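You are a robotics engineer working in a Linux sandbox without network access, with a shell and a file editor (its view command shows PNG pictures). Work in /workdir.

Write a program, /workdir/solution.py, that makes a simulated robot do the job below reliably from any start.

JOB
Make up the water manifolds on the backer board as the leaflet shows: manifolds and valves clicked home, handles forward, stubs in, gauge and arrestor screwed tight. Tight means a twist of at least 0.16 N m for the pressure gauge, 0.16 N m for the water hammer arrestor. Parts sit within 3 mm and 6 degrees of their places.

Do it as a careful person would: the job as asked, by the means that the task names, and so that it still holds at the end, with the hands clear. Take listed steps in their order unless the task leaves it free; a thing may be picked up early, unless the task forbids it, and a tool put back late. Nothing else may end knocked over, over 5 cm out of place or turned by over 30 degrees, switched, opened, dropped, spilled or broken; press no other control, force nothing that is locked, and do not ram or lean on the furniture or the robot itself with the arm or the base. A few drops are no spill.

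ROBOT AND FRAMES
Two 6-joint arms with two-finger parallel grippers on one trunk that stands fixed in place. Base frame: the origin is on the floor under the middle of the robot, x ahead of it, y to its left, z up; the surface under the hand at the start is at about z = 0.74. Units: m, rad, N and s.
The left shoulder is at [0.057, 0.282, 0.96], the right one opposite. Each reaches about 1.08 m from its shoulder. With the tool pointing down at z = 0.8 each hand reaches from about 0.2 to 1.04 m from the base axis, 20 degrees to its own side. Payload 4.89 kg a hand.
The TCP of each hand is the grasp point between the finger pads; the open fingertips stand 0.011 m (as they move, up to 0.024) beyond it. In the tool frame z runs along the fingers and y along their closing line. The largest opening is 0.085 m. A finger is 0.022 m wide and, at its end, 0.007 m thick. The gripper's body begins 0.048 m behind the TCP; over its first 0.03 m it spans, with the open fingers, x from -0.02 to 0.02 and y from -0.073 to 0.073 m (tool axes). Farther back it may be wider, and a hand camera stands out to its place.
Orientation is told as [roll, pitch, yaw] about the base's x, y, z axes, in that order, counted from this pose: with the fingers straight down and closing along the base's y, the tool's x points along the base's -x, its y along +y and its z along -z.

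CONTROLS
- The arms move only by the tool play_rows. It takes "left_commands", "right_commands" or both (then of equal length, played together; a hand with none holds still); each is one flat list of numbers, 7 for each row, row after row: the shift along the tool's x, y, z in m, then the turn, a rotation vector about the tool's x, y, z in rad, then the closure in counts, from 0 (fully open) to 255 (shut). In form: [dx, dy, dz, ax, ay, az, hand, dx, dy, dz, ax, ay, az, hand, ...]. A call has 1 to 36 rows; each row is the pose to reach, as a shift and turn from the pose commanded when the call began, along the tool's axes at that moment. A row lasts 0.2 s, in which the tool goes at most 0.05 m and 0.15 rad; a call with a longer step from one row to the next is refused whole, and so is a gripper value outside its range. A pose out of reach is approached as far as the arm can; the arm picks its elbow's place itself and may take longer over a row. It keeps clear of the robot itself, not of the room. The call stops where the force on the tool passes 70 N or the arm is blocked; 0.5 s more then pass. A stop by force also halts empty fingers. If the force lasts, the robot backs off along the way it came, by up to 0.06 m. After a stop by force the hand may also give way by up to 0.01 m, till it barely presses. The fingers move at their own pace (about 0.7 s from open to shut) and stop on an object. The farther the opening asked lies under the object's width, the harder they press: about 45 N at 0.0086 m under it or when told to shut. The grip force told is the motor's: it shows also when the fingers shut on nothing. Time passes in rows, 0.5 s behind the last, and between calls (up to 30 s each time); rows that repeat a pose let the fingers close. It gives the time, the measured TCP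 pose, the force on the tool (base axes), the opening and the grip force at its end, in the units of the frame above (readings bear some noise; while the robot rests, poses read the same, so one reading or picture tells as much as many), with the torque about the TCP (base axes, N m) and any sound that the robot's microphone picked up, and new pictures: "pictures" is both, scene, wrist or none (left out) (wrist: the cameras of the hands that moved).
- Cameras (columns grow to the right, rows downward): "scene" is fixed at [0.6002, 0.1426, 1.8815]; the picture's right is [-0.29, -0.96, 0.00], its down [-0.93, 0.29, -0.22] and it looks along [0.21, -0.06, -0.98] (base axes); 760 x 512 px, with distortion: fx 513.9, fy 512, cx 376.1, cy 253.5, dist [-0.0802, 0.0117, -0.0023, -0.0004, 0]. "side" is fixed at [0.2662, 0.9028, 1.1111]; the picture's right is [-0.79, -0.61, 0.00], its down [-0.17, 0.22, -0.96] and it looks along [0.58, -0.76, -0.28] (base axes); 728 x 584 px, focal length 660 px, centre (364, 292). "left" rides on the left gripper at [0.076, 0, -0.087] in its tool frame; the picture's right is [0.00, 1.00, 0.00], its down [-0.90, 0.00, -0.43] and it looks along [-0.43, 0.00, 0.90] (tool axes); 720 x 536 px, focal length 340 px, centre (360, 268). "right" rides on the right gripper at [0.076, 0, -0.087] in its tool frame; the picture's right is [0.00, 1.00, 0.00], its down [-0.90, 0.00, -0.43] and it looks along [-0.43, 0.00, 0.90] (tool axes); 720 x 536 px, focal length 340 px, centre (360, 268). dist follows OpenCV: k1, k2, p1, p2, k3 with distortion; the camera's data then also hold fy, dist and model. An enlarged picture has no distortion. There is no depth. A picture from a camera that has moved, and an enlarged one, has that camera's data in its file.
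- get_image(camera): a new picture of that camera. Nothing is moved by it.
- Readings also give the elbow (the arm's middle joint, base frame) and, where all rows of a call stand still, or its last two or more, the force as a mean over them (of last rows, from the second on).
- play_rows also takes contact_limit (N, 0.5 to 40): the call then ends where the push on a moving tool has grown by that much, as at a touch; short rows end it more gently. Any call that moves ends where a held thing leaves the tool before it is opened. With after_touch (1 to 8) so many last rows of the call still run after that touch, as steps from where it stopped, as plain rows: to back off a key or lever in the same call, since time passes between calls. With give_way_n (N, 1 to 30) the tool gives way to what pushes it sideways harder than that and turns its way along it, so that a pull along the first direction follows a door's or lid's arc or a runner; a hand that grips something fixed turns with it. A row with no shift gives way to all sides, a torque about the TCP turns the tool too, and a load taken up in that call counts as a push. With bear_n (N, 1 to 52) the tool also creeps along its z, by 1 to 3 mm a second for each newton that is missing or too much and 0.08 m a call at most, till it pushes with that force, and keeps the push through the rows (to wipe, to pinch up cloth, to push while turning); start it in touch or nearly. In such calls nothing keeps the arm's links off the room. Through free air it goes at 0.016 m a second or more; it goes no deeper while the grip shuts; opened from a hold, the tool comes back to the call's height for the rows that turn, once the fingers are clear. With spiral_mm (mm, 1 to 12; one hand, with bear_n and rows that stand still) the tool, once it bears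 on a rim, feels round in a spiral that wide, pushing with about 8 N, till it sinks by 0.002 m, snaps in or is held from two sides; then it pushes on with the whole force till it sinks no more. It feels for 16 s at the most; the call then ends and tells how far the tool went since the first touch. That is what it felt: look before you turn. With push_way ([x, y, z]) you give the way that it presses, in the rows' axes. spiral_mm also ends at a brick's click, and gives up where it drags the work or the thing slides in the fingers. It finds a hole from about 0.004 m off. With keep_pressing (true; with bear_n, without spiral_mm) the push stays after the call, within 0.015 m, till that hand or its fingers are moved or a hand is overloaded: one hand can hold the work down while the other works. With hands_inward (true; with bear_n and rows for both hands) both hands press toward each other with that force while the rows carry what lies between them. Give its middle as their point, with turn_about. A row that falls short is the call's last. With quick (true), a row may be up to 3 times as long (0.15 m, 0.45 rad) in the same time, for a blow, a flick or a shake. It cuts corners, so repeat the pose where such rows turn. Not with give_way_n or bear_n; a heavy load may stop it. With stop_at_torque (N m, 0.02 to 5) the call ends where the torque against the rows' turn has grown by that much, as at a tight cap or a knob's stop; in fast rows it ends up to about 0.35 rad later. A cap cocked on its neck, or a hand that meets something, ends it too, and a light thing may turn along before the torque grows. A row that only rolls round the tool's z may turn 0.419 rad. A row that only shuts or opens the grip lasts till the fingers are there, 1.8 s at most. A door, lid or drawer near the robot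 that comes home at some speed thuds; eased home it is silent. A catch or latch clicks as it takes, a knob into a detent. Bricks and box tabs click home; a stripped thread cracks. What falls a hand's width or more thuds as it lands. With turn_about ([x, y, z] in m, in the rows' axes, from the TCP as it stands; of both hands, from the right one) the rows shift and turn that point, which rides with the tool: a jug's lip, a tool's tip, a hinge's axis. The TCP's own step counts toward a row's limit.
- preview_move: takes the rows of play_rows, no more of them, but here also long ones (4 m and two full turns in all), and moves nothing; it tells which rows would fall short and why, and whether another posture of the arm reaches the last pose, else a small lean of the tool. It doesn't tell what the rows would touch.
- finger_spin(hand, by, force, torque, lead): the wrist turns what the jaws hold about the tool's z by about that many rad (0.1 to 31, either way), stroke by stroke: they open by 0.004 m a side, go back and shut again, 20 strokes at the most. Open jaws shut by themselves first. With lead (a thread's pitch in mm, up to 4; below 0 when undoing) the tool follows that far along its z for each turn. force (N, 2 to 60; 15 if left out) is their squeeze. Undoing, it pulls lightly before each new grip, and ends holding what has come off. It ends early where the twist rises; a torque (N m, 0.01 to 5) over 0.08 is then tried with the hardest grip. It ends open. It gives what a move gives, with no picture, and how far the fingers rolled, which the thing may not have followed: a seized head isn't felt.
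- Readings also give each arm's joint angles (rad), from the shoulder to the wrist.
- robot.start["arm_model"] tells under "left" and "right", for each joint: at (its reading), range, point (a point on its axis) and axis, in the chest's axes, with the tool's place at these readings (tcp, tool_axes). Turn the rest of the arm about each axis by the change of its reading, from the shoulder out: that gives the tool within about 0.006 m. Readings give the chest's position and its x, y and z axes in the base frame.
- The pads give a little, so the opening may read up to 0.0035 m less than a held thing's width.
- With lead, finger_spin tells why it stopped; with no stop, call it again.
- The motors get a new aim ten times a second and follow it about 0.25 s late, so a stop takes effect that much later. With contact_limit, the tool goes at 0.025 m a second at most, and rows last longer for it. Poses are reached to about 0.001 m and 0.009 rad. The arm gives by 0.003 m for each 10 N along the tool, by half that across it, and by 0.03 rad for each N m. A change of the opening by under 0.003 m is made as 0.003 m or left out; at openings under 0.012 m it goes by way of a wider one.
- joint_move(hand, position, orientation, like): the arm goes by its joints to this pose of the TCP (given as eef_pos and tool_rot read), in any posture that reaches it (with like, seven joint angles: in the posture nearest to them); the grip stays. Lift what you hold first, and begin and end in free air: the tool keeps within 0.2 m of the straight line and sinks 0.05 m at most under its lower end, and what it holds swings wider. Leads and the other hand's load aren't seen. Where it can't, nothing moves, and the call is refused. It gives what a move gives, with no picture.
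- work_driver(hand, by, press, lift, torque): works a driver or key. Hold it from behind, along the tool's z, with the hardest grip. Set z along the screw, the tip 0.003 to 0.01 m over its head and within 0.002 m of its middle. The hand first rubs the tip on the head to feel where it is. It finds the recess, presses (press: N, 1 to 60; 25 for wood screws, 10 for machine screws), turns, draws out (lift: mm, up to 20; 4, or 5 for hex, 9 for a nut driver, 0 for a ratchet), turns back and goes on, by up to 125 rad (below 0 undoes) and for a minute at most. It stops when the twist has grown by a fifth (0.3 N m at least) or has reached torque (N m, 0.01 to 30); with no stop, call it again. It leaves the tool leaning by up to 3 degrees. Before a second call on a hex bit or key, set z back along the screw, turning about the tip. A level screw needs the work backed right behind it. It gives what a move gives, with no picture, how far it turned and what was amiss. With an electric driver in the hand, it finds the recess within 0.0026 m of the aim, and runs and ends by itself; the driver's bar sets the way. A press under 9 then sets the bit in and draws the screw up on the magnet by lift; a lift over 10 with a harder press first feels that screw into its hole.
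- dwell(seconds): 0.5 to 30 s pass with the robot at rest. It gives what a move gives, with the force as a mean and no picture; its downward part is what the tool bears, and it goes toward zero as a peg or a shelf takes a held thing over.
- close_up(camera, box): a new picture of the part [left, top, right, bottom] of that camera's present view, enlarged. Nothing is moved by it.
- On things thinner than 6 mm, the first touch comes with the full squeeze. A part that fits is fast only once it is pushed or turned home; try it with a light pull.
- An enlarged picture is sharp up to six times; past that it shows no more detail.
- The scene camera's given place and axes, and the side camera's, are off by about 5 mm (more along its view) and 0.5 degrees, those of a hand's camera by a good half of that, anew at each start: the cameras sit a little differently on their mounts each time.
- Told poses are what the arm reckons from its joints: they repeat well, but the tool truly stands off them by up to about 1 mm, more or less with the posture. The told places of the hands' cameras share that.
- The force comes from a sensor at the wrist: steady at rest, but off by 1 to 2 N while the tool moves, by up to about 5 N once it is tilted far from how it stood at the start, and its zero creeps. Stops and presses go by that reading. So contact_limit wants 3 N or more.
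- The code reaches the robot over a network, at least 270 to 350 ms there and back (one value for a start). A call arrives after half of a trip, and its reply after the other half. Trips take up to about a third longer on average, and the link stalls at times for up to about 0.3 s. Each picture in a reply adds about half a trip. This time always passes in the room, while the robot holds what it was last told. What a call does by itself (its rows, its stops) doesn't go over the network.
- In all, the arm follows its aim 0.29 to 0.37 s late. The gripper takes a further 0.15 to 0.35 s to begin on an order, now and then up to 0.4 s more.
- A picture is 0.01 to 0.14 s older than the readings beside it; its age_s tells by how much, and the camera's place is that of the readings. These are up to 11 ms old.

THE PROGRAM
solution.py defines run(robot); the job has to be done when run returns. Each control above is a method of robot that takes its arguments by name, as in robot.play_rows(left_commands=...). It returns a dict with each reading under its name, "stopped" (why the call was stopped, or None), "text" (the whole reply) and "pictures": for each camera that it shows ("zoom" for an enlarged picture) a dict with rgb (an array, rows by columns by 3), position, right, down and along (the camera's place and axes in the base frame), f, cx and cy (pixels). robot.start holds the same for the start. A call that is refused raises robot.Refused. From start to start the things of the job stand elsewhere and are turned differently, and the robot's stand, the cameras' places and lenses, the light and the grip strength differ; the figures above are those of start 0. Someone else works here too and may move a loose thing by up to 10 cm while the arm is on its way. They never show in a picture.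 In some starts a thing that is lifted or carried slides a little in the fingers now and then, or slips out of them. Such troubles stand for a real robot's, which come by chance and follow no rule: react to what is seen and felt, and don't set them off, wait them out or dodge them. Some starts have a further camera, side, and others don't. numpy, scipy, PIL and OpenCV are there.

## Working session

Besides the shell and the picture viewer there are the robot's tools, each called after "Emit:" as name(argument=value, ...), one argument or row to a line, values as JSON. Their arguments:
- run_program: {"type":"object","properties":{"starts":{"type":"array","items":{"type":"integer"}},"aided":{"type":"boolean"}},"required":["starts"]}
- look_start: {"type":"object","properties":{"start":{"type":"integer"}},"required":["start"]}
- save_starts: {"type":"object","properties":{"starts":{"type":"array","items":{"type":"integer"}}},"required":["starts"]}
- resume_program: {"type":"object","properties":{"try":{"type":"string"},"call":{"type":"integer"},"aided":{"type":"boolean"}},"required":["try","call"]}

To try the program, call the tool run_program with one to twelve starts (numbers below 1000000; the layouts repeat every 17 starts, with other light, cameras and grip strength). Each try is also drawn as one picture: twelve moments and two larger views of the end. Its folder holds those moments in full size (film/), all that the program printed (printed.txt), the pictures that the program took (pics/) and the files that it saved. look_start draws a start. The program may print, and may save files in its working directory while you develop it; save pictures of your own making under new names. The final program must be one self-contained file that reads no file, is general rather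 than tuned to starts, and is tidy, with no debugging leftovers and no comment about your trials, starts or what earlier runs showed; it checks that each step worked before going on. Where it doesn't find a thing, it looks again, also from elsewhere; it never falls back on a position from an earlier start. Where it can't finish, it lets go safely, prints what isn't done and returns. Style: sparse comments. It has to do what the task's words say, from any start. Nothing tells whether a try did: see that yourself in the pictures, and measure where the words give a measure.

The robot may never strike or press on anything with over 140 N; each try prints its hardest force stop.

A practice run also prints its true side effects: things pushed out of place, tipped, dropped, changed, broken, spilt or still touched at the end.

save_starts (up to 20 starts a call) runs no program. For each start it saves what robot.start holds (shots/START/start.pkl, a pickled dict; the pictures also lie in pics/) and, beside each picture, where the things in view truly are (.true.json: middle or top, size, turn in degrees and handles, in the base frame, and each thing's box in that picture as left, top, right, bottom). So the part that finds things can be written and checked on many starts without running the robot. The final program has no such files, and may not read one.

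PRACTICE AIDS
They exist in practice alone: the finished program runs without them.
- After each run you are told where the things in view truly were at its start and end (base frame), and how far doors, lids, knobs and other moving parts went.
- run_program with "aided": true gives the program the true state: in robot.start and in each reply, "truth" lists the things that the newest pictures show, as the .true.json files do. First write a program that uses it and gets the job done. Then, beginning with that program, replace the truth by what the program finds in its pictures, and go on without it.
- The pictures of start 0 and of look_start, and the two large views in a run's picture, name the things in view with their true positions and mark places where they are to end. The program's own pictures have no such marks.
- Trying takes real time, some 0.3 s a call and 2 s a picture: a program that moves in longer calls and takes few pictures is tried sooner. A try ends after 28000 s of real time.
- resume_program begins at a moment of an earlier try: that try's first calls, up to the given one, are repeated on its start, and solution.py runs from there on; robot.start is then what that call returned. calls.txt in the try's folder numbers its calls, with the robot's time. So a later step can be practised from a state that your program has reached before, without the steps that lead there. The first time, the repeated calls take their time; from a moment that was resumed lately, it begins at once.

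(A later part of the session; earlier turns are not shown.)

```bash
cd /workdir; cat src/a_*.py src/b_*.py src/c_*.py
```

```text
"""Makes up the water supply board: manifolds, gauge and arrestor, valves, pipe stubs."""
import collections
import functools
import itertools

import cv2
import numpy as np
from scipy import ndimage
from scipy.spatial import ConvexHull
from scipy.spatial.transform import Rotation

MM = 0.001
DEG = np.pi / 180
EX, EY, EZ = np.eye(3)
DOWN = np.diag([-1.0, 1.0, -1.0, 1.0])
inv = np.linalg.inv
norm = np.linalg.norm


class Setback(Exception):
    """A step did not work; it may be tried again."""


class Lost(Setback):
    """A thing is not where it should be."""

    def __init__(self, thing, how='is not where it was'):
        super().__init__(f'the {thing.name} {how}')
        self.thing = thing


# ---------------------------------------------------------------- poses

def unit(v):
    v = np.asarray(v, float)
    return v / np.maximum(norm(v, axis=-1, keepdims=True), 1e-12)


def pose(axes, place):
    axes, place = np.asarray(axes, float), np.asarray(place, float)
    T = np.zeros(np.broadcast_shapes(axes.shape[:-2], place.shape[:-1]) + (4, 4))
    T[..., :3, :3], T[..., :3, 3], T[..., 3, 3] = axes, place, 1
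    return T


def shift(v):
    return pose(np.eye(3), v)


def spin(vector):
    vector = np.asarray(vector, float)
    axes = Rotation.from_rotvec(vector.reshape(-1, 3)).as_matrix()
    return pose(axes.reshape(vector.shape[:-1] + (3, 3)), np.zeros(3))


def turn(axis, angle):
    return spin(np.multiply.outer(angle, axis))


def rotvec(T):
    return Rotation.from_matrix(T[..., :3, :3]).as_rotvec()


def apply(T, points):
    points = np.asarray(points, float)
    if points.ndim == 1:
        return T[..., :3, :3] @ points + T[..., :3, 3]
    return points @ np.swapaxes(T[..., :3, :3], -1, -2) + T[..., None, :3, 3]


def about(point, T):
    return shift(point) @ T @ shift(-np.asarray(point))


def swing(a, b):
    """The shortest turn that takes direction a to direction b."""
    axis = np.cross(a, b)
    return spin(unit(axis) * np.arctan2(norm(axis), np.dot(a, b)))


def between(A, B, share):
    share = np.asarray(share, float)[..., None]
    T = A @ spin(share * rotvec(inv(A) @ B))
    T[..., :3, 3] = A[:3, 3] + share * (B[:3, 3] - A[:3, 3])
    return T


def gap(A, B):
    return norm(A[:3, 3] - B[:3, 3]), norm(rotvec(inv(A) @ B))


def lean(T):
    return np.arccos(np.clip(T[..., 2, 2], -1, 1))


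# ---------------------------------------------------------------- shapes (sizes in mm)

WOOD, RED, BLUE, BRASS, COPPER, BLACK, WHITE, UNKNOWN = range(8)


def box(x, y, z, bevel=0.0):
    corners = np.array(list(itertools.product(x, y, z)), float)
    inward = np.sign(corners.mean(0) - corners) * bevel
    return np.vstack([corners + inward * (1 - axis) for axis in np.eye(3)]) * MM


def lathe(*profile, sides=24, at=(0, 0, 0), axis=EZ):
    angle = np.arange(sides) * 2 * np.pi / sides
    rings = [np.c_[r * np.cos(angle), r * np.sin(angle), np.full(sides, z)] for r, z in profile]
    return (apply(swing(EZ, axis), np.vstack(rings)) + at) * MM


class Shape:
    """A union of convex solids, with sample points on its faces and edges."""

    def __init__(self, solids, spacing=3):
        self.stuff = np.array([stuff for _, stuff in solids])
        self.planes, self.balls, corners, edges, faces = [], [], [], [], []
        for k, (points, _) in enumerate(solids):
            hull = ConvexHull(points)
            middle = (points.min(0) + points.max(0)) / 2
            self.planes.append(np.unique(hull.equations.round(7), axis=0))
            self.balls.append((middle, norm(points - middle, axis=1).max()))
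            corners.append(points[hull.vertices])
            edges += [(*row, k) for row in self.sample_edges(hull, spacing * MM)]
            faces += [(*row, k) for row in self.sample_faces(hull, spacing * MM)]
        self.solids, self.corners = corners, np.vstack(corners)
        self.middle = (self.corners.min(0) + self.corners.max(0)) / 2
        self.radius = norm(self.corners - self.middle, axis=1).max()
        self.edge_at, self.edge_way, self.edge_sides, self.edge_solid = map(np.array, zip(*edges))
        at, normal, solid = map(np.array, zip(*faces))
        bare = np.random.default_rng(0).permutation(np.flatnonzero(self.distance(at + 0.03 * MM * normal) > 0))
        self.skin, self.skin_normal, self.skin_stuff = at[bare], normal[bare], self.stuff[solid[bare]]

    @staticmethod
    def sample_edges(hull, spacing):
        normals = hull.equations[:, :3]
        for i, k in np.argwhere(hull.neighbors > np.arange(len(normals))[:, None]):
            j = hull.neighbors[i, k]
            if normals[i] @ normals[j] < 0.9999:
                a, b = hull.points[np.delete(hull.simplices[i], k)]
                count = int(norm(b - a) / spacing + 0.65)
                for n in range(count):
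                    yield a + (b - a) * (n + 0.5) / count, unit(b - a), normals[[i, j]]

    @staticmethod
    def sample_faces(hull, spacing):
        a, b, c = hull.points[hull.simplices].transpose(1, 0, 2)
        area = np.cumsum(norm(np.cross(b - a, c - a), axis=1)) / 2
        n = np.arange(int(area[-1] / spacing ** 2) + 1) + 0.5
        face = np.searchsorted(area, n / len(n) * area[-1])
        u, v = np.sqrt(n * 0.75488 % 1)[:, None], (n * 0.56984 % 1)[:, None]
        return zip(a[face] * (1 - u) + u * (b[face] * (1 - v) + c[face] * v), hull.equations[face, :3])

    def distance(self, points):
        return np.min([(points @ p[:, :3].T + p[:, 3]).max(-1) for p in self.planes], axis=0)

    def cast(self, origin, rays):
        """Distance to the first solid along each unit ray, and which solid it is."""
        depth, which = np.full(len(rays), np.inf), np.full(len(rays), -1)
        for k, (planes, (middle, radius)) in enumerate(zip(self.planes, self.balls)):
            to = middle - origin
            near = np.flatnonzero(to @ to - (rays @ to) ** 2 < radius ** 2)
            if len(near):
                slope = rays[near] @ planes[:, :3].T + 1e-12
                t = -(planes[:, :3] @ origin + planes[:, 3]) / slope
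                enter, leave = np.where(slope < 0, t, -np.inf).max(1), np.where(slope > 0, t, np.inf).min(1)
                hit = (enter < leave) & (enter > 0) & (enter < depth[near])
                depth[near[hit]], which[near[hit]] = enter[hit], k
        return depth, which


ROW = {BLUE: 50, RED: -50}
LENGTH = {BLUE: 310, RED: 200}
OUTLETS = {BLUE: (40, 95, 150, 205), RED: (40, 95)}
LEAFLET_LEAN = turn(EX, 62 * DEG)
LEAFLET_INK = ((38, 165, 15, 78), (-145, -65, 25, 55), (-170, -110, 105, 140), (40, 95, 105, 140),
               (-75, -25, 108, 130), (-180, -115, 212, 235), (-85, -20, 220, 240), (-190, 110, 283, 300))
LEAFLET_BLANK = ((-205, -160, 10, 90), (-42, 28, 10, 80), (173, 205, 10, 180), (104, 200, 100, 180),
                 (5, 30, 130, 165), (-75, 30, 72, 84), (120, 200, 280, 302))
INLET_END, CLIP_FLOOR, BOSS_TOP, OUTLET_TOP, STUD_TOP = -155, 26, 34, 56, 46.3


def board_shape():
    solids = [(box((-190, 190), (-95, 95), (0, 18)), WOOD)]
    for colour, y in ROW.items():
        start, end = INLET_END, INLET_END + LENGTH[colour]
        solids.append((box((start + 30, end - 30), (y - 9, y + 9), (17, 18.1)), colour))
        for x, out in ((start, -1), (end, 1)):
            solids.append((box((x - 20 * out, x + 5 * out), (y - 30, y + 30), (17, 26), 0.6), BLACK))
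            solids.append((box((x + out, x + 5 * out), (y - 18, y + 18), (25, 32), 0.6), BLACK))
            for s in (-1, 1):
                solids.append((box((x - 19 * out, x - 3 * out), (y + 15.5 * s, y + 19 * s), (25, 40)), BLACK))
    return Shape(solids, 6)


def manifold_shape(colour):
    """x runs from the body's inlet end, z from its underside."""
    length = LENGTH[colour]
    solids = [(box((0, length), (-13, 13), (0, 26), 1.6), BRASS),
              (box((length - 80, length - 51), (-13.1, 13.1), (4, 26.1)), colour),
              (lathe((8, -1), (8, 20.6), (6.6, 22), at=(0, 0, 13), axis=-EX), COPPER),
              (lathe((5.7, 33), (5.7, 44.8), (4.7, STUD_TOP), at=(length - 30, 0, 0)), BRASS)]
    for x in OUTLETS[colour]:
        solids.append((lathe((8, 33), (8, 54.6), (6.6, OUTLET_TOP), at=(x, 0, 0)), COPPER))
    for x in (*OUTLETS[colour], length - 30):
        boss = lathe((11.6, 25), (11.6, BOSS_TOP - 1), (10.6, BOSS_TOP), sides=6)
        solids.append((boss[:, [1, 0, 2]] + x * MM * EX, BRASS))
    return Shape(solids, 4)


def valve_shape(colour):
    """Both ends are alike; the handle is on the side of -y."""
    solids = [(lathe((12.5, -11.5), (12.5, 11.5)), BRASS),
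              (lathe((5, 10), (5, 22), axis=-EY), BRASS),
              (box((-17, 17), (-28.5, -21), (-5.7, 5.7), 3), colour)]
    for s in (-1, 1):
        solids.append((lathe((13.5, 11 * s), (13.5, 32 * s)), colour))
        solids.append((lathe((8.3, 31 * s), (8.3, 32.05 * s)), colour))
    return Shape(solids)


def stub_shape(colour, foot=-45):
    return Shape([(lathe((8, foot), (8, 45)), colour), (lathe((5.8, foot - 0.05), (5.8, 45.05)), colour)])


def gauge_shape():
    return Shape([(lathe((12.1, 0), (12.1, 14), sides=6), BRASS),
                  (lathe((7, 13), (7, 23)), BRASS),
                  (lathe((20.4, 22), (21.6, 23.2), (21.6, 40.6), (20.4, 41.8)), BLACK),
                  (lathe((19.2, 41), (19.2, 42)), WHITE)])


def arrestor_shape():
    return Shape([(lathe((12.15, 0), (12.15, 14.2), sides=6), BRASS),
                  (lathe((10.2, 14.2), (14.15, 24.8), (14.15, 76.2), (10, 84.3)), COPPER)])


def leaflet_shape():
    """The sheet with the prop behind it; y points away from the reader."""
    sheet = apply(LEAFLET_LEAN, box((-212, 212), (0, 310), (-3, 0)))
    return Shape([(np.vstack([sheet, sheet * [1, 1, 0]]), WOOD)], 15)


def fingertip(width):
    """How far the fingertips stand beyond the TCP at this opening."""
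    return np.sqrt(0.05715 ** 2 - (width / 2 - 0.005) ** 2) - 0.0327


@functools.cache
def gripper_shape(width):
    tip, half = fingertip(width * MM) / MM, width / 2
    knuckle = (54 + 0.1 * width, -63 - 0.27 * width)
    solids = [box((-20, 20), (-42, 42), (-100, -60)), box((-20, 20), (-22, 22), (-62, -48)),
              lathe((38, -190), (38, -98), sides=12), box((-56, -28), (-18, 18), (-120, -81)),
              box((62, 96), (-18, 18), (-116, -80)), box((36, 64), (-8, 8), (-124, -100))]
    for s in (-1, 1):
        def block(x, y0, y1, z0, z1):
            return box((-x, x), (s * y0, s * y1), (z0, z1))
        heel = block(14, half + 19, half + 32, tip - 57, tip - 44)
        hinge = block(19.5, half + 1, half + 14, tip - 51, tip - 38)
        solids += [np.vstack([block(8.5, half, half + 7, tip - 1, tip), block(11, half, half + 7, tip - 38, tip - 2.5),
                              block(8, half, half + 13.5, tip - 38, tip - 6)]),
                   np.vstack([hinge, heel]),
                   np.vstack([hinge, block(19.5, 6, 20, -84, -70)]),
                   np.vstack([heel, block(14, knuckle[0] - 6, knuckle[0] + 11, knuckle[1] - 6, knuckle[1] + 6)])]
    return Shape([(points, BLACK) for points in solids], 4)


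# ---------------------------------------------------------------- seeing

def ramp(x, low, high):
    return np.clip((x - low) / (high - low), 0, 1)


def camera_pose(picture):
    axes = np.array([picture[k] for k in ('right', 'down', 'along')]).T
    return pose(Rotation.from_matrix(axes).as_matrix(), picture['position'])


def stitched(pictures, directions, f):
    """One picture from enlargements of a fixed camera; later ones cover earlier ones."""
    low, high = directions.min(0) * f, directions.max(0) * f
    size = (high - low).astype(int)
    rgb, seen = np.zeros((*size[::-1], 3), np.uint8), np.zeros(size[::-1], np.uint8)
    for picture in pictures:
        k = f / picture['f']
        warp = np.c_[k * np.eye(2), -low - 0.5 - k * (np.array([picture['cx'], picture['cy']]) - 0.5)]
        cv2.warpAffine(picture['rgb'], warp, size, rgb, borderMode=cv2.BORDER_TRANSPARENT)
        cv2.warpAffine(np.ones(picture['rgb'].shape[:2], np.uint8), warp, size, seen, borderMode=cv2.BORDER_TRANSPARENT)
    return {**pictures[0], 'rgb': rgb, 'seen': seen, 'f': f, 'cx': -low[0], 'cy': -low[1]}


class View:
    """One undistorted picture. Colours are judged against the bench's tint in that camera."""

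    def __init__(self, picture, tint, mount):
        self.told = camera_pose(picture)
        self.frame = self.told @ mount
        self.f, self.centre, self.tint = picture['f'], np.array([picture['cx'], picture['cy']]) - 0.5, tint
        self.levels = [picture['rgb'].astype(np.float32)]
        for _ in range(4):
            self.levels.append(cv2.pyrDown(self.levels[-1]))
        self.levels[0] = cv2.GaussianBlur(self.levels[0], (0, 0), 0.7)
        self.size = np.array(picture['rgb'].shape[1::-1])
        self.seen = picture.get('seen', np.ones(self.size[::-1], np.uint8))
        self.blockers = []

    @property
    def eye(self):
        return self.frame[:3, 3]

    def project(self, points):
        local = (points - self.eye) @ self.frame[:3, :3]
        return local[..., :2] / np.maximum(local[..., 2:], 1e-3) * self.f + self.centre

    def holds(self, uv, margin=1):
        inside = np.clip(uv, margin, self.size - 1 - margin)
        return (inside == uv).all(-1) & (self.seen[inside[..., 1].astype(int), inside[..., 0].astype(int)] > 0)

    def at_height(self, uv, z):
        rays = np.c_[(uv - self.centre) / self.f, np.ones(len(uv))] @ self.frame[:3, :3].T
        return self.eye + rays * (z - self.eye[2]) / np.minimum(rays[:, 2:], -1e-3)

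    def pixel(self, point):
        return max((point - self.eye) @ self.frame[:3, 2], 0.03) / self.f

    def level(self, point, size):
        return int(np.clip(np.log2(size / self.pixel(point)) + 0.3, 0, 4))

    def colours(self, uv, level=0):
        return cv2.remap(self.levels[level], (uv / 2 ** level).astype(np.float32), None, cv2.INTER_LINEAR,
                         borderMode=cv2.BORDER_REPLICATE)

    def likeness(self, rgb):
        """How much each colour looks like each stuff, from 0 to 1."""
        r, g, b = np.moveaxis(np.log((rgb + 4) / (self.tint + 4)).astype(np.float32), -1, 0)
        hue, strength = np.degrees(np.arctan2(b - g, r - g)), np.hypot(b - g, r - g)
        light = np.exp(np.maximum(np.maximum(r, g), b - 0.2))
        lit, glare = ramp(rgb.max(-1), 12, 28), ramp(rgb[..., :2].min(-1), 235, 250)
        pale = ramp(rgb.max(-1), 150, 240)
        red = ramp(hue, -25, -13) * ramp(hue, 55, 35) * ramp(r - g + 0.09 * pale, 0.16, 0.32) * lit
        blue = ramp(b - r + 0.08 * pale, 0.45, 0.65) * lit
        copper = ramp(hue, -68, -56) * ramp(hue, -11, -23) * ramp(strength, 0.17, 0.32) * lit
        brass = ramp(hue, -52, -64) * ramp(g - b + np.maximum(g - r, 0), 0.17, 0.36) * lit
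        plain = 1 - np.maximum(np.maximum(red, blue), np.maximum(copper, brass))
        black = ramp(light, 0.78, 0.5) * plain
        white = ramp(rgb[..., 2], *np.minimum(self.tint[2] * np.array([1.1, 1.4]), [215, 245])) * plain
        red, blue, brass, copper = np.maximum([red, blue, brass, np.maximum(copper, 0.5 * red)], 0.5 * glare)
        return np.stack([plain - black, red, blue, brass, copper, black, white, np.zeros_like(red)], axis=-1)

    def hidden(self, points, blockers):
        covered = np.zeros(len(points), bool)
        for shape, T in [*self.blockers, *blockers]:
            eye, local = apply(inv(T), self.eye), apply(inv(T), points)
            rays, to = unit(local - eye), shape.middle - eye
            if (to @ to - (rays @ to) ** 2 < shape.radius ** 2).any():
                covered |= shape.cast(eye, rays)[0] < norm(local - eye, axis=1) - 0.5 * MM
        return covered


class StuffMap:
    """A coarse map of a view's stuffs, less those that known things account for."""

    def __init__(self, view, near, known=(), size=1.5 * MM):
        level = view.level(near, size)
        self.view, self.scale = view, 2 ** level
        self.map = view.likeness(view.levels[level])
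        self.open = view.seen[::self.scale, ::self.scale].copy()
        self.open[[0, -1]] = self.open[:, [0, -1]] = 0
        unexplained = np.ones((UNKNOWN + 1, *self.open.shape), np.uint8)
        for shape, T in view.blockers:
            for corners in shape.solids:
                self.blank(self.open, apply(T, corners))
        for shape, T in known:
            for corners, stuff in zip(shape.solids, shape.stuff):
                self.blank(unexplained[stuff if stuff != WOOD else UNKNOWN], apply(T, corners))
        self.map *= np.moveaxis(unexplained * self.open, 0, -1)

    def blank(self, mask, corners):
        if ((corners - self.view.eye) @ self.view.frame[:3, 2] > 0.01).all():
            uv = (self.view.project(corners) / self.scale).round().astype(np.int32)
            cv2.fillConvexPoly(mask, cv2.convexHull(uv), 0)

    def read(self, points, stuff):
        uv = self.view.project(points)
        u, v = np.moveaxis(np.clip(uv / self.scale + 0.5, 0, np.array(self.open.shape[::-1]) - 1).astype(int), -1, 0)
        return self.map[v, u, stuff], self.open[v, u]

    def score(self, shape, poses, count=40):
        """How well the colours suit each pose: each stuff where it belongs, and not just outside."""
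        stuffs = [s for s in np.unique(shape.skin_stuff) if s != UNKNOWN]
        index = np.concatenate([np.resize(np.flatnonzero(shape.skin_stuff == s), count) for s in stuffs])
        area = np.array([(shape.skin_stuff == s).mean() for s in stuffs])
        stuff, halo = shape.skin_stuff[index], shape.skin[index] + 4 * MM * shape.skin_normal[index]
        outside = (shape.distance(halo) > 3 * MM) & (stuff != WOOD) & (stuff != BLACK)
        scores = []
        for T in np.array_split(poses, len(poses) // 1500 + 1):
            at = apply(T, shape.skin[index])
            facing = (shape.skin_normal[index] @ np.swapaxes(T[:, :3, :3], 1, 2) * unit(self.view.eye - at)).sum(-1)
            like, seen = self.read(at, stuff)
            weight = np.maximum(facing, 1e-6).reshape(len(T), -1, count)
            match = (np.where(seen, like, 0.4).reshape(weight.shape) * weight).sum(2) / weight.sum(2)
            share = np.sqrt(weight.sum(2) * area)
            leak = ramp(self.read(apply(T, halo), stuff)[0], 0.5, 1)
            rim = np.maximum(0.4 - abs(facing), 0) * outside
            scores.append(np.exp((share * np.log(match + 0.02)).sum(1) / share.sum(1))
                          * (1 - 0.8 * (leak * rim).sum(1) / (rim.sum(1) + 1e-6)))
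        return np.concatenate(scores)

    def spots(self, stuff, z, pitch, area):
        v, u = np.nonzero(self.map[..., stuff] > 0.55)
        points = self.view.at_height(np.c_[u, v] * self.scale, z)
        points = points[((points[:, :2] > area[0]) & (points[:, :2] < area[1])).all(1)]
        return points[np.unique((points[:, :2] / pitch).round() @ [1, 1e5], return_index=True)[1]]


def nudged(shape, T, twists):
    """Poses turned about the shape's middle and shifted, by twists in base axes."""
    return shift(twists[..., 3:]) @ about(apply(T, shape.middle), spin(twists[..., :3])) @ T


def polish(shape, T, maps, spread, rounds=6, tries=80):
    """Random search for the pose near T that suits the colours best."""
    rng = np.random.default_rng(0)
    for n in range(rounds):
        twists = rng.normal(size=(tries, 6)) * spread * 0.15 ** (n / rounds)
        twists[0] = 0
        poses = nudged(shape, T, twists)
        scores = np.mean([m.score(shape, poses, 100) for m in maps], axis=0)
        T = poses[scores.argmax()]
    return T, scores.max()


def outline(shape, T, view, blockers, most=450):
    """Visible edge points with their directions along and across, and the stuffs on either side."""
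    eye = apply(inv(T), view.eye)
    rays = unit(shape.edge_at - eye)
    front = np.einsum('eki,ei->ek', shape.edge_sides, rays) < 0
    sharp = (shape.edge_sides[:, 0] * shape.edge_sides[:, 1]).sum(1) < 0.6
    keep = (front[:, 0] != front[:, 1]) | (front.all(1) & sharp)
    keep &= (abs((rays * shape.edge_way).sum(1)) < 0.97) & view.holds(view.project(apply(T, shape.edge_at)), 4)
    index = np.random.default_rng(0).permutation(np.flatnonzero(keep))[:2 * most]
    at, way = shape.edge_at[index], shape.edge_way[index]
    across = unit(np.cross(way, rays[index]))
    depth, solid = shape.cast(eye, unit(np.vstack([at + s * 0.3 * MM * across for s in (0, -1, 1)]) - eye))
    solid = solid.reshape(3, -1)[1:].T
    keep = (depth[:len(at)] > norm(at - eye, axis=1) - 0.5 * MM) & (solid == shape.edge_solid[index, None]).any(1)
    at, way, across = apply(T, at), way @ T[:3, :3].T, across @ T[:3, :3].T
    keep &= ~view.hidden(np.vstack([at + s * 1.5 * MM * across for s in (-1, 1)]), blockers).reshape(2, -1).any(0)
    keep = np.flatnonzero(keep)[:most]
    return at[keep], way[keep], across[keep], np.where(solid < 0, UNKNOWN, shape.stuff[solid])[keep]


def match_edges(shape, T, view, blockers, reach):
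    """For each outline point: the plane of the picture's edge, the distance to it, and a weight."""
    at, way, across, stuff = outline(shape, T, view, blockers)
    if not len(at):
        return at, at, np.zeros(0), np.zeros(0)
    step = max(reach / 8, 0.7 * view.pixel(at.mean(0)))
    level, offsets = view.level(at.mean(0), step), np.arange(-12, 13)
    line = at[:, None] + offsets[:, None] * step * across[:, None]
    rgb = np.mean([view.colours(view.project(line + s * min(2 * step, 0.7 * MM) * way[:, None]), level)
                   for s in (-1, 0, 1)], axis=0)
    like, rows = view.likeness(rgb), np.arange(len(at))
    side = like[rows, :, stuff[:, 0]] - like[rows, :, stuff[:, 1]]
    change = np.clip(ndimage.correlate1d(side, [1, 1, 1, 0, 0, 0, -1, -1, -1], axis=1) / 3, 0, 1)
    slope = norm(np.gradient(rgb, axis=1), axis=2)
    contrast = ramp(slope / (ndimage.uniform_filter1d(rgb.mean(2), 7, axis=1) + 30), 0.01, 0.25) ** 0.5
    peak = (slope == ndimage.maximum_filter1d(slope, 3, axis=1)) & (abs(offsets) < 10)
    merit = peak * contrast * (0.25 + 0.75 * change)
    best = np.clip((merit * np.exp(-offsets ** 2 / 90)).argmax(1), 1, len(offsets) - 2)
    before, here, after = (slope[rows, best + k] for k in (-1, 0, 1))
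    fine = np.clip(0.5 * (after - before) / np.maximum(2 * here - before - after, 1e-6), -1, 1)
    normal = unit(np.cross(way, at + ((offsets[best] + fine) * step)[:, None] * across - view.eye))
    return at, normal, ((view.eye - at) * normal).sum(1), merit[rows, best]


def robust_step(jacobian, miss, weight, scale, pull, spread):
    """Least squares with outliers played down and a prior that pulls the step towards `pull`."""
    step = np.zeros(jacobian.shape[1])
    for s in (3, 2, 1.4, 1, 1):
        w = weight / (1 + ((miss - jacobian @ step) / (s * scale)) ** 2) ** 2 / (scale + 0.4 * MM) ** 2
        step = np.linalg.solve(jacobian.T * w @ jacobian + np.diag(spread ** -2.0),
                               jacobian.T * w @ miss + pull / spread ** 2)
    return step


def fit(shape, T, views, spread, blockers=(), reaches=(5, 3, 1.8, 1, 0.8)):
    """Draws the shape's outline onto the pictures' edges. Gives the pose and its edge support."""
    first = T
    for reach in np.array(reaches) * MM:
        middle = apply(T, shape.middle)
        matches = [match_edges(shape, T, view, blockers, reach) for view in views]
        scale = np.concatenate([np.full(len(m[0]), max(reach / 5, view.pixel(middle)))
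                                for m, view in zip(matches, views)])
        at, normal, miss, weight = map(np.concatenate, zip(*matches))
        if len(at) < 15:
            return T, 0.0
        jacobian = np.c_[np.cross(at - middle, normal), normal]
        pull = np.r_[rotvec(first @ inv(T)), apply(first, shape.middle) - middle]
        step = robust_step(jacobian, miss, weight, scale, pull, spread)
        T = nudged(shape, T, step)
    return T, np.mean((abs(miss - jacobian @ step) < scale + 0.3 * MM) & (weight > 0.05))


def colour_match(shape, T, views, blockers=()):
    """How far the visible faces have the colours that they should have."""
    found, wanted = [], []
    for view in views:
        at = apply(T, shape.skin)
        facing = (shape.skin_normal @ T[:3, :3].T * unit(view.eye - at)).sum(1)
        index = np.flatnonzero((facing > 0.3) & view.holds(view.project(at)) & (shape.skin_stuff != UNKNOWN))[:600]
        index = index[~view.hidden(at[index], [(shape, T), *blockers])]
        if len(index):
            rgb = view.colours(view.project(at[None, index]), view.level(at[index[0]], 0.7 * MM))[0]
            wanted += list(shape.skin_stuff[index])
            found += list(view.likeness(rgb)[np.arange(len(index)), shape.skin_stuff[index]])
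    if len(wanted) < 10:
        return 0.0
    count = np.bincount(wanted)
    match = np.bincount(wanted, found) / np.maximum(count, 1)
    return np.exp(np.average(np.log(0.12 + 0.88 * match), weights=np.sqrt(count)))


def fit_mount(shape, T, views, mount, blockers=()):
    """Fits the pose of a thing that lies flat together with the error of a hand camera's mount."""
    first, spread = T, np.r_[[0.1] * 3, 0.05, 0.05, 0.1 * MM, [0.4 * DEG] * 3, [3 * MM] * 3]
    for reach in np.array([9, 6, 4, 3, 2, 1.5, 1.5]) * MM:
        middle, rows = apply(T, shape.middle), []
        for view in views:
            at, normal, miss, weight = match_edges(shape, T, view, blockers, reach)
            local, way = apply(inv(view.frame), at), normal @ view.frame[:3, :3]
            rows.append((np.c_[np.cross(at - middle, normal), normal, -np.cross(local, way), -way], miss, weight))
        pull = np.r_[np.zeros(5), apply(first, shape.middle)[2] - middle[2], -rotvec(mount), -mount[:3, 3]]
        step = robust_step(*map(np.concatenate, zip(*rows)), max(reach / 4, 0.8 * MM), pull, spread)
        T, mount = nudged(shape, T, step[:6]), mount @ shift(step[9:]) @ spin(step[6:9])
        for view in views:
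            view.frame = view.told @ mount
    return T, mount
```

```bash
cd /workdir; cat src/d_*.py src/e_*.py src/f_*.py
```

```text
# ---------------------------------------------------------------- one arm

JOINT_LOW = np.array([-1.6, -1.2, 0.2, -0.9, 0.4, -2.88])
JOINT_HIGH = np.array([1.6, 1.8, 2.5, 4.4, np.pi - 0.4, 2.88])
FULL_WIDTH = 0.085
SHUT = 0.0


def paced(path, pace=1.0):
    """Row poses along a fine path, easing in and out."""
    moves = inv(path[:-1]) @ path[1:]
    load = np.maximum(norm(moves[:, :3, 3], axis=1) / 0.046, norm(rotvec(moves), axis=1) / 0.138) / pace
    along = np.r_[0, np.cumsum(load + 1e-9)]
    for count in itertools.count(1):
        k = np.arange(count)
        speed = np.minimum(np.minimum(0.45 * (k + 1), 0.3 * (count - k)), 1)
        if speed.sum() >= along[-1]:
            break
    place = np.interp(np.cumsum(speed) / speed.sum() * along[-1], along, np.arange(len(path)))
    index = np.minimum(place.astype(int), len(path) - 2)
    return [between(path[i], path[i + 1], p - i) for i, p in zip(index, place)]


class Arm:
    def __init__(self, robot, name):
        self.robot, self.name, self.side = robot, name, 1 if name == 'left' else -1
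        model = robot.start['arm_model'][name]
        points, axes = np.array(model['point']), np.array(model['axis'])
        self.base = points[0] + np.round(robot.start['chest position'], 3)
        self.upper, self.fore = (norm(np.cross(points[b] - points[a], axes[1])) for a, b in ((1, 3), (3, 4)))
        self.offset, self.wrist = abs((points[5] - points[0]) @ axes[1]), abs((points[6] - points[5]) @ axes[5])
        self.hand = abs((model['tcp'] - points[5]) @ axes[6])
        self.home = shift([0.33, self.side * 0.3, 1.11]) @ DOWN
        self.heard = ''
        self.note(robot.start)
        self.opening = FULL_WIDTH
        self.picture = robot.start['pictures'][name]
        self.camera_places = [inv(self.tool) @ camera_pose(self.picture)]
        self.mount = np.eye(4)
        self.held, self.in_hand = None, None

    def note(self, reply):
        self.reply = reply
        self.heard += str(reply.get('heard', ''))
        axes = Rotation.from_euler('xyz', reply[self.name + '_tool_rot']).as_matrix()
        self.tool = pose(axes, reply[self.name + '_eef_pos']) @ DOWN
        self.width = reply[self.name + '_width']
        self.force = np.array(reply.get(self.name + '_mean force', reply[self.name + '_wrist_force']))

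    @property
    def told_camera(self):
        places = np.array(self.camera_places)
        return pose(Rotation.from_matrix(places[:, :3, :3]).mean().as_matrix(), places[:, :3, 3].mean(0))

    @property
    def camera(self):
        """The hand camera's place in the tool frame."""
        return self.told_camera @ self.mount

    def joints(self, T):
        """Joint angles for tool poses in the working posture, and whether they are within reach."""
        centre = T[..., :3, 3] - self.hand * T[..., :3, 2] - self.base
        out = np.maximum(np.hypot(centre[..., 0], centre[..., 1]), 2 * self.offset)
        heading = np.arctan2(centre[..., 1], centre[..., 0]) + self.side * np.arcsin(self.offset / out)
        local = turn(EZ, -heading) @ T
        pitch = np.arctan2(-local[..., 0, 2], -local[..., 2, 2])
        roll = np.arcsin(np.clip(local[..., 1, 2], -1, 1))
        r = np.sqrt(out ** 2 - self.offset ** 2) - self.wrist * np.cos(pitch)
        h = centre[..., 2] + self.wrist * np.sin(pitch)
        bend = np.clip((r * r + h * h - self.upper ** 2 - self.fore ** 2) / (2 * self.upper * self.fore), -1, 1)
        elbow = np.arccos(bend)
        lift = np.arctan2(r, h) - np.arctan2(self.fore * np.sin(elbow), self.upper + self.fore * bend)
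        rest = turn(EX, -roll) @ turn(EY, -pitch) @ local @ DOWN
        q = np.stack([-self.side * heading, lift, elbow, lift + elbow - pitch, np.pi / 2 + self.side * roll,
                      self.side * np.arctan2(rest[..., 1, 0], rest[..., 0, 0])], axis=-1)
        return q, ((q > JOINT_LOW) & (q < JOINT_HIGH)).all(-1)

    def links(self, q):
        """The tool's pose and the middles of the elbow and the three wrist joints."""
        q = np.moveaxis(q, -1, 0)
        upper = shift(self.base) @ turn(EZ, -self.side * q[0]) @ turn(EY, q[1])
        elbow = upper @ shift(self.upper * EZ) @ turn(EY, q[2])
        first = elbow @ shift(self.fore * EZ) @ turn(EY, -q[3])
        second = first @ shift(-self.side * self.offset * EY)
        third = second @ shift(self.wrist * EX) @ turn(EX, self.side * (q[4] - np.pi / 2))
        tool = third @ turn(EZ, self.side * q[5]) @ DOWN @ shift(self.hand * EZ)
        return tool, [joint[..., :3, 3] for joint in (elbow, first, second, third)]

    def path(self, start, end, straight):
        """Tool poses from start to end, turning as the joints would."""
        a, b = self.joints(np.array([start, end]))[0]
        count = int(abs(b - a).sum() / 0.03) + 2
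        tools = self.links(np.linspace(a, b, count))[0]
        if straight:
            tools[:, :3, 3] = np.linspace(start[:3, 3], end[:3, 3], count)
        tools[0], tools[-1] = start, end
        return tools

    def call(self, control, **arguments):
        """Runs one control; gives the reason for a stop, if any."""
        try:
            self.note(control(**arguments))
        except self.robot.Refused as refusal:
            raise Setback(f'a move was refused: {refusal}')
        return self.reply['stopped']

    def play(self, poses, opening=None, **options):
        if opening is not None:
            self.opening = opening
        closure = int(np.clip(round(255 * (1 - self.opening / FULL_WIDTH)), 0, 255))
        start = self.tool
        for k in range(0, len(poses), 36):
            steps = inv(start) @ np.array(poses[k:k + 36])
            rows = np.c_[steps[:, :3, 3], rotvec(steps), np.full(len(steps), closure)]
            stopped = self.call(self.robot.play_rows, **{self.name + '_commands': rows.ravel().tolist()}, **options)
            if self.held and self.width < 5 * MM:
                part, self.held = self.held, None
                part.T = self.tool @ self.in_hand
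                raise Lost(part, 'slipped out')
            if stopped:
                return stopped
            start = start @ steps[-1]

    def glide(self, goal, pace=1.0, **options):
        return self.play(paced(between(self.tool, goal, np.linspace(0, 1, 9)), pace) + [goal], **options)

    def creep(self, offset):
        """Moves slowly until it touches something."""
        count = int(norm(offset) / (1.3 * MM)) + 1
        return self.play(shift(np.outer(np.arange(1, count + 1) / count, offset)) @ self.tool, contact_limit=4)

    def bear(self, force, rows=10, **options):
        way = -self.tool[2, :3]
        self.play([self.tool] * rows, bear_n=force, push_way=way.tolist(), **options)

    def unload(self, idle):
        """Takes back the push that the arm still has on the work."""
        for _ in range(4):
            push, along = self.force - idle, self.tool[:3, 2]
            if norm(push) < 4.5:
                break
            self.play([shift(0.16 * MM * (push + (push @ along) * along)) @ self.tool] * 2)

    def grip(self, opening):
        self.play([self.tool], opening)
        self.play([self.tool])


# ---------------------------------------------------------------- the things on the bench

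BENCH_WIDTH, BLOCK_TOP = 1.235, 36 * MM
HOLES = np.array([(x, y, 0) for x in (-55, 0, 55) for y in (-27.5, 27.5)]) * MM
UPRIGHT, LYING = np.eye(4), turn(EY, 90 * DEG)
RESTING = np.r_[1.5 * DEG, 1.5 * DEG, 10 * DEG, 8 * MM, 8 * MM, 1 * MM]
ANYHOW = np.r_[[10 * DEG] * 3, [8 * MM] * 3]
FOUND, SURE = 0.52, 0.72
Hold = collections.namedtuple('Hold', 'at width cost frame rolls', defaults=(0, UPRIGHT, 24))


class Kind:
    """A sort of thing: its shape, how it lies as a rule and after a fall, and where it can be gripped."""

    def __init__(self, name, shape, stuff, rests=(UPRIGHT,), falls=(), holds=(), sort=None):
        self.name, self.shape, self.stuff, self.holds, self.sort = name, shape, stuff, holds, sort
        self.round = sort in ('screw', 'stub')
        self.twins = (UPRIGHT, turn(EY, np.pi)) if sort in ('valve', 'stub') else (UPRIGHT,)
        self.rests, self.falls = ([self.rested(R) for R in poses] for poses in (rests, falls))

    def rested(self, T):
        """The same attitude, resting on the plane z = 0 over the origin."""
        T = pose(T[:3, :3], np.zeros(3)) @ shift(-self.shape.middle)
        return shift(-apply(T, self.shape.corners)[:, 2].min() * EZ) @ T

    def nearest(self, T, like):
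        """Of the poses that come to the same as T, the one most like the given one."""
        T = max((T @ twin for twin in self.twins), key=lambda U: np.sum(U[:3, :3] * like[:3, :3]))
        R = inv(T) @ like
        return T @ turn(EZ, self.round * np.arctan2(R[1, 0] - R[0, 1], R[0, 0] + R[1, 1]))

    def guesses(self, stuffs, rest, floor, area):
        """Resting poses that put the thing's telling colour on a spot of that colour."""
        shape = self.shape
        yaws = np.arange(0, 2 * np.pi, np.clip(7 * MM / shape.radius, 3 * DEG, 15 * DEG))
        pitch = max(7 * MM, shape.radius / 20)
        if self.round and abs(rest[2, 2]) > 0.99:
            yaws, pitch = yaws[:1], 2.5 * MM
        own = apply(rest, shape.skin[shape.skin_stuff == self.stuff])
        own = own[own[:, 2] > own[:, 2].max() - 12 * MM]
        anchor = own[norm(own - own.mean(0), axis=1).argmin()]
        spots = stuffs.spots(self.stuff, floor + anchor[2], pitch, area)
        return (shift(spots)[:, None] @ turn(EZ, yaws) @ shift(-anchor) @ rest).reshape(-1, 4, 4)

    def search(self, view, floor, area, count=1, known=(), terrain=None):
        """Up to `count` things of this kind as (pose, sureness). With a terrain they may have fallen on it."""
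        shape = self.shape
        stuffs = StuffMap(view, np.r_[np.mean(area, axis=0), floor], known, np.clip(shape.radius / 30, 1 * MM, 3 * MM))
        ways = itertools.product(self.rests + self.falls * bool(terrain), np.arange(4 if terrain else 1) * 17.5 * MM)
        poses = []
        for rest, height in ways:
            batch = self.guesses(stuffs, rest, floor + height, area)
            if terrain and len(batch):
                room = terrain.room(terrain.fine, apply(batch, shape.skin[:40]))
                batch = batch[(room < 10 * MM) & ((room > -12 * MM) | (height == 0))]
            if len(batch) > 3000:
                batch = batch[np.argsort(-stuffs.score(shape, batch, 12))[:max(3000, len(batch) // 20)]]
            poses.append(batch)
        poses = np.concatenate(poses)
        return self.best(poses, view, stuffs, count, known, bool(terrain)) if len(poses) else []

    def best(self, poses, view, stuffs, count, known, fallen):
        shape, found = self.shape, []
        scores, middles = stuffs.score(shape, poses, 60), apply(poses, shape.middle)
        spread = np.r_[np.array([fallen, fallen, 1]) * 5 * MM / shape.radius, 4 * MM, 4 * MM, 0]
        for tries in range(count + 8):
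            if scores.max() < 0.1 or sum(sure > SURE for _, sure in found) >= count and tries > count:
                break
            here, tried = norm((middles - middles[scores.argmax()])[:, :2], axis=1) < 30 * MM, []
            while len(tried) < 4 and (scores * here).max() > 0.05:
                T = poses[(scores * here).argmax()]
                alike = np.max([np.einsum('nij,ij->n', poses[:, :3, :3], (T @ twin)[:3, :3]) for twin in self.twins], 0)
                scores[here & (alike > 2.3)] = 0
                T = polish(shape, T, [stuffs], spread, 4, 50)[0]
                tried.append(self.refine(T, [view], ANYHOW if fallen else RESTING, known))
            scores[here] = 0
            T, sure = max(tried, key=lambda pair: pair[1])
            rivals = [pair for pair in found if norm(apply(T, shape.middle) - apply(pair[0], shape.middle)) < 0.025]
            if sure > max([FOUND] + [other for _, other in rivals]):
                found = [pair for pair in found if not any(pair is rival for rival in rivals)] + [(T, sure)]
        return sorted(found, key=lambda pair: -pair[1])[:count]

    def refine(self, T, views, spread, blockers=()):
        """The fitted pose and how sure that is, from 0 to 1."""
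        starts = turn(EZ, np.arange(3 if self.sort == 'screw' else 1) * 20 * DEG)
        T, support = max((fit(self.shape, T @ R, views, spread, blockers) for R in starts), key=lambda pair: pair[1])
        return T, np.sqrt(support * colour_match(self.shape, T, views, blockers))

    def relocate(self, T, views, spread, blockers=()):
        """Like refine, but reaches farther where the first fit is poor."""
        best = self.refine(T, views, spread, blockers)
        if best[1] < SURE + 0.1:
            maps = [StuffMap(view, apply(T, self.shape.middle), blockers) for view in views]
            reach = np.r_[np.minimum(spread[:3], 7 * MM / self.shape.radius), spread[3:]]
            other = self.refine(polish(self.shape, T, maps, reach)[0], views, spread, blockers)
            best = other if other[1] > best[1] + 0.02 else best
        return best


class Thing:
    def __init__(self, kind):
        self.kind, self.shape, self.name = kind, kind.shape, kind.name
        self.T = self.place = self.columns = None

    @property
    def middle(self):
        return apply(self.T, self.shape.middle)

    @property
    def body(self):
        return self.shape, self.T


def make_kinds():
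    """All kinds, the easiest to recognise first."""
    colours, sides = ((BLUE, 'cold'), (RED, 'hot')), turn(EX, np.array([-90, 90]) * DEG)
    kinds = {'board': Kind('backer board', board_shape(), BLUE),
             'leaflet': Kind('leaflet', leaflet_shape(), WOOD),
             'block': Kind('stub block', Shape([(box((-86, 86), (-56, 56), (0, 36)), WOOD)], 8), WOOD)}
    for colour, word in colours:
        middle = LENGTH[colour] / 2 - 5
        holds = [Hold((middle + x, 0, 15), 26, abs(x) / 50, rolls=2) for x in (0, -25, 25)]
        holds += [Hold((middle + x, 0, 13), 26, 0.5, side, 2) for side in sides for x in (-28, 28)]
        kinds['manifold', colour] = Kind(word + ' manifold', manifold_shape(colour), colour, [UPRIGHT, *sides],
                                         holds=holds + [Hold((middle, 0, 47), 16, 1.5)], sort='manifold')
    for colour, word in colours:
        rolled = LYING @ turn(EZ, np.array([-8, -35, -62, -90]) * DEG)
        kinds['valve', colour] = Kind(word + ' valve', valve_shape(colour), colour, [UPRIGHT, rolled[0]], rolled[1:],
                                      [Hold((0, 0, 21), 26.5)], 'valve')
    kinds['arrestor'] = Kind('water hammer arrestor', arrestor_shape(), COPPER, [UPRIGHT, LYING], [DOWN],
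                             [Hold((0, 0, 50), 28)], 'screw')
    kinds['gauge'] = Kind('pressure gauge', gauge_shape(), WHITE, holds=[Hold((0, 0, 32), 43)], sort='screw')
    kinds['fallen gauge'] = Kind('pressure gauge', gauge_shape(), BRASS, [LYING, DOWN], [turn(EY, 62 * DEG)],
                                 sort='screw')
    for colour, word in colours:
        kinds['stub', colour] = Kind(word + ' stub', stub_shape(colour), colour, [UPRIGHT, LYING],
                                     holds=[Hold((0, 0, 28), 16)], sort='stub')
        kinds['stub top', colour] = Kind(word + ' stub', stub_shape(colour, -21), colour, sort='stub')
    return kinds


def grid(xs, ys, z):
    x, y = np.meshgrid(xs, ys, indexing='ij')
    return np.stack([x, y, np.full(x.shape, z)], axis=-1)


def bench_tint(views, top, bodies):
    """The bench top's colour in these views of one camera."""
    points, colours = grid(np.arange(0.6, 1.0, 0.006), np.arange(-0.5, 0.55, 0.006), top).reshape(-1, 3), []
    for view in views:
        seen = points[view.holds(view.project(points))]
        colours += [view.colours(view.project(seen[None]))[0][~view.hidden(seen, bodies)]] if len(seen) else []
    colours = np.vstack([*colours, np.zeros((0, 3))])
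    return np.median(colours if len(colours) > 50 else views[0].levels[3].reshape(-1, 3), axis=0)


def find_edges(view, top):
    """The bench's front, right and left edges."""
    def rise(points):
        uv = view.project(points)
        rgb = np.log(view.colours(uv, view.level(points[0, 0], 4 * MM)) + 4)
        warm = np.ma.masked_array(2 * (rgb[..., 0] - rgb[..., 2]) + rgb[..., 1], ~view.holds(uv))
        steps = np.ma.median(np.clip(warm[6:] - warm[:-6], -0.8, 0.8), axis=1).filled(0)
        return np.pad(ndimage.uniform_filter1d(steps, 5), 3)
    xs, ys = np.arange(0.3, 0.72, 0.003), np.arange(-0.8, -0.42, 0.003)
    front = xs[rise(grid(xs, np.arange(-0.48, 0.48, 0.01), top)).argmax()]
    ends = [rise(grid(np.arange(0.04, 0.45, 0.01) + front, ys + d, top).swapaxes(0, 1)) for d in (0, BENCH_WIDTH)]
    right = ys[(ends[0] - ends[1]).argmax()]
    return front, right, right + BENCH_WIDTH


def find_leaflet(view, top, known):
    """Matches the pattern of the leaflet's drawings and blank margins."""
    def sheet_points(patches):
        rng = np.random.default_rng(0)
        points = [rng.uniform((u0, v0, 0), (u1, v1, 0), (int(np.sqrt((u1 - u0) * (v1 - v0)) / 3), 3))
                  for u0, u1, v0, v1 in patches]
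        return apply(LEAFLET_LEAN, np.vstack(points) * MM)
    stuffs = StuffMap(view, np.array([1.0, 0, top]), size=3 * MM)
    grey = view.levels[int(np.log2(stuffs.scale))][..., 1] + 1
    paper = cv2.morphologyEx(grey, cv2.MORPH_CLOSE, np.ones((35, 35)))
    stuffs.map[..., BLACK] = cv2.blur(ramp(grey / paper, 0.8, 0.5), (3, 3))
    for shape, T in known:
        stuffs.blank(stuffs.open, apply(T, shape.corners))
    ink, blank = sheet_points(LEAFLET_INK), sheet_points(LEAFLET_BLANK)

    def score(poses):
        (dark, seen), (soiled, clear) = (stuffs.read(apply(poses, points), BLACK) for points in (ink, blank))
        return np.where(seen, dark, 0.35).mean(-1) - np.where(clear, soiled, 0.15).mean(-1)

    best, span = shift([1.0, 0, top]) @ turn(EZ, -90 * DEG), np.array([0.3, 0.3, 30 * DEG])
    for count in (41, 11, 11):
        steps = np.linspace(-1, 1, count)
        places = shift(grid(steps * span[0], steps * span[1], 0).reshape(-1, 3))
        poses = np.array([places @ best @ turn(EZ, yaw) for yaw in np.linspace(-1, 1, 11) * span[2]])
        scores = np.array([score(row) for row in poses])
        best, span = poses.reshape(-1, 4, 4)[scores.argmax()], span * [4 / count, 4 / count, 0.3]
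    return best if scores.max() > 0.25 else None


# ---------------------------------------------------------------- obstacles

class Terrain:
    """Heights of everything on the bench, with growing margins: fine, coarse, ample and wide."""
    CELL, LOW, CELLS = 2 * MM, np.array([0.1, -0.9]), (700, 900)

    def __init__(self, things, top, wall):
        self.wall = wall
        self.fine = np.full(self.CELLS, top + 1 * MM, np.float32)
        for thing in things:
            for cells, heights in self.columns(thing):
                self.fine[cells] = np.maximum(self.fine[cells], heights)
        self.coarse, self.ample = self.widened(self.fine, 4) + 5 * MM, self.widened(self.fine, 9) + 16 * MM
        self.wide = self.widened(self.fine, 22)

    @staticmethod
    def widened(heights, cells):
        return cv2.dilate(heights, np.ones((2 * cells + 1,) * 2, np.uint8))

    def columns(self, thing):
        if thing.columns is None or thing.columns[0] is not thing.T:
            patches = []
            for corners, planes in zip(thing.shape.solids, thing.shape.planes):
                corners, planes = apply(thing.T, corners)[:, :2], planes @ inv(thing.T)
                low, high = self.cell(corners.min(0) - 4 * MM), self.cell(corners.max(0) + 4 * MM) + 1
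                points = grid(*(self.LOW[k] + self.CELL * np.arange(low[k], high[k]) for k in (0, 1)), 0)
                margin = (2.5 - 1.5 * abs(planes[:, 2])) * MM
                up = np.where(abs(planes[:, 2]) < 1e-4, 1e-4, planes[:, 2])
                z = (margin - points @ planes[:, :3].T - planes[:, 3]) / up
                roof, floor = z[..., up > 0].min(-1), z[..., up < 0].max(-1)
                patches.append((np.s_[low[0]:high[0], low[1]:high[1]], np.where(roof > floor, roof, 0)))
            thing.columns = thing.T, patches
        return thing.columns[1]

    def cell(self, xy):
        return np.clip(((xy - self.LOW) / self.CELL + 0.5).astype(int), 0, np.array(self.CELLS) - 1)

    def height(self, heights, points):
        cell = self.cell(points[..., :2])
        return heights[cell[..., 0], cell[..., 1]]

    def room(self, heights, points):
        """The least clearance of each set of points."""
        return np.minimum(points[..., 2] - self.height(heights, points), points[..., 1] - self.wall).min(-1)


@functools.cache
def gripper_points(width):
    """Points on the pads, on the linkage behind them and on the rest of the hand."""
    shape = gripper_shape(width)
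    points = np.vstack([shape.corners, shape.skin, shape.edge_at])
    tip = fingertip(width * MM)

    def thinned(points, pitch):
        return points[np.sort(np.unique((points / pitch).round(), axis=0, return_index=True)[1])]
    near = np.vstack([points[points[:, 2] > tip - 0.001], points[points[:, 2] > tip - 0.036]])
    return thinned(near, 4.5 * MM), thinned(points[points[:, 2] <= tip - 0.036], 16 * MM)


def segment_distance(points, a, b):
    way = (b - a)[..., None, :]
    along = np.clip(((points - a[..., None, :]) * way).sum(-1) / (way * way).sum(-1), 0, 1)
    return norm(points - a[..., None, :] - along[..., None] * way, axis=-1).min(-1)


def arm_room(arm, tools, terrain):
    """Clearance of wrist and forearm from the room, the trunk and the other, parked hand; and what is in reach."""
    q, reachable = arm.joints(tools)
    elbow, first, second, third = arm.links(q)[1]
    balls = np.stack([elbow, (elbow + first) / 2, first, first + 0.15 * (first - second), second, third], axis=-2)
    hand = apply(tools, np.array([[0, 0, 0], [0, 0.06, -0.05], [0, -0.06, -0.05], [0.08, 0, -0.1], [0, 0, -0.13]]))
    everything = np.concatenate([balls[..., 2:, :], hand], axis=-2)
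    others = apply(arm.home, np.array([[0, 0, -0.02], [0, 0, -0.27]])) * [1, -1, 1]
    trunk = np.maximum(everything[..., 0] - 0.29, everything[..., 2] - 1.12).min(-1)
    return np.min([terrain.room(terrain.wide, balls) - 0.055, trunk, segment_distance(hand, elbow, first) - 0.085,
                   segment_distance(everything, *others) - 0.17], axis=0), reachable


def hand_room(tools, opening, terrain):
    """Clearance of the gripper at work, with the fingers allowed close to things."""
    pads, body = gripper_points(round(opening / MM))
    return np.minimum(terrain.room(terrain.fine, apply(tools, pads)), terrain.room(terrain.coarse, apply(tools, body)))
```

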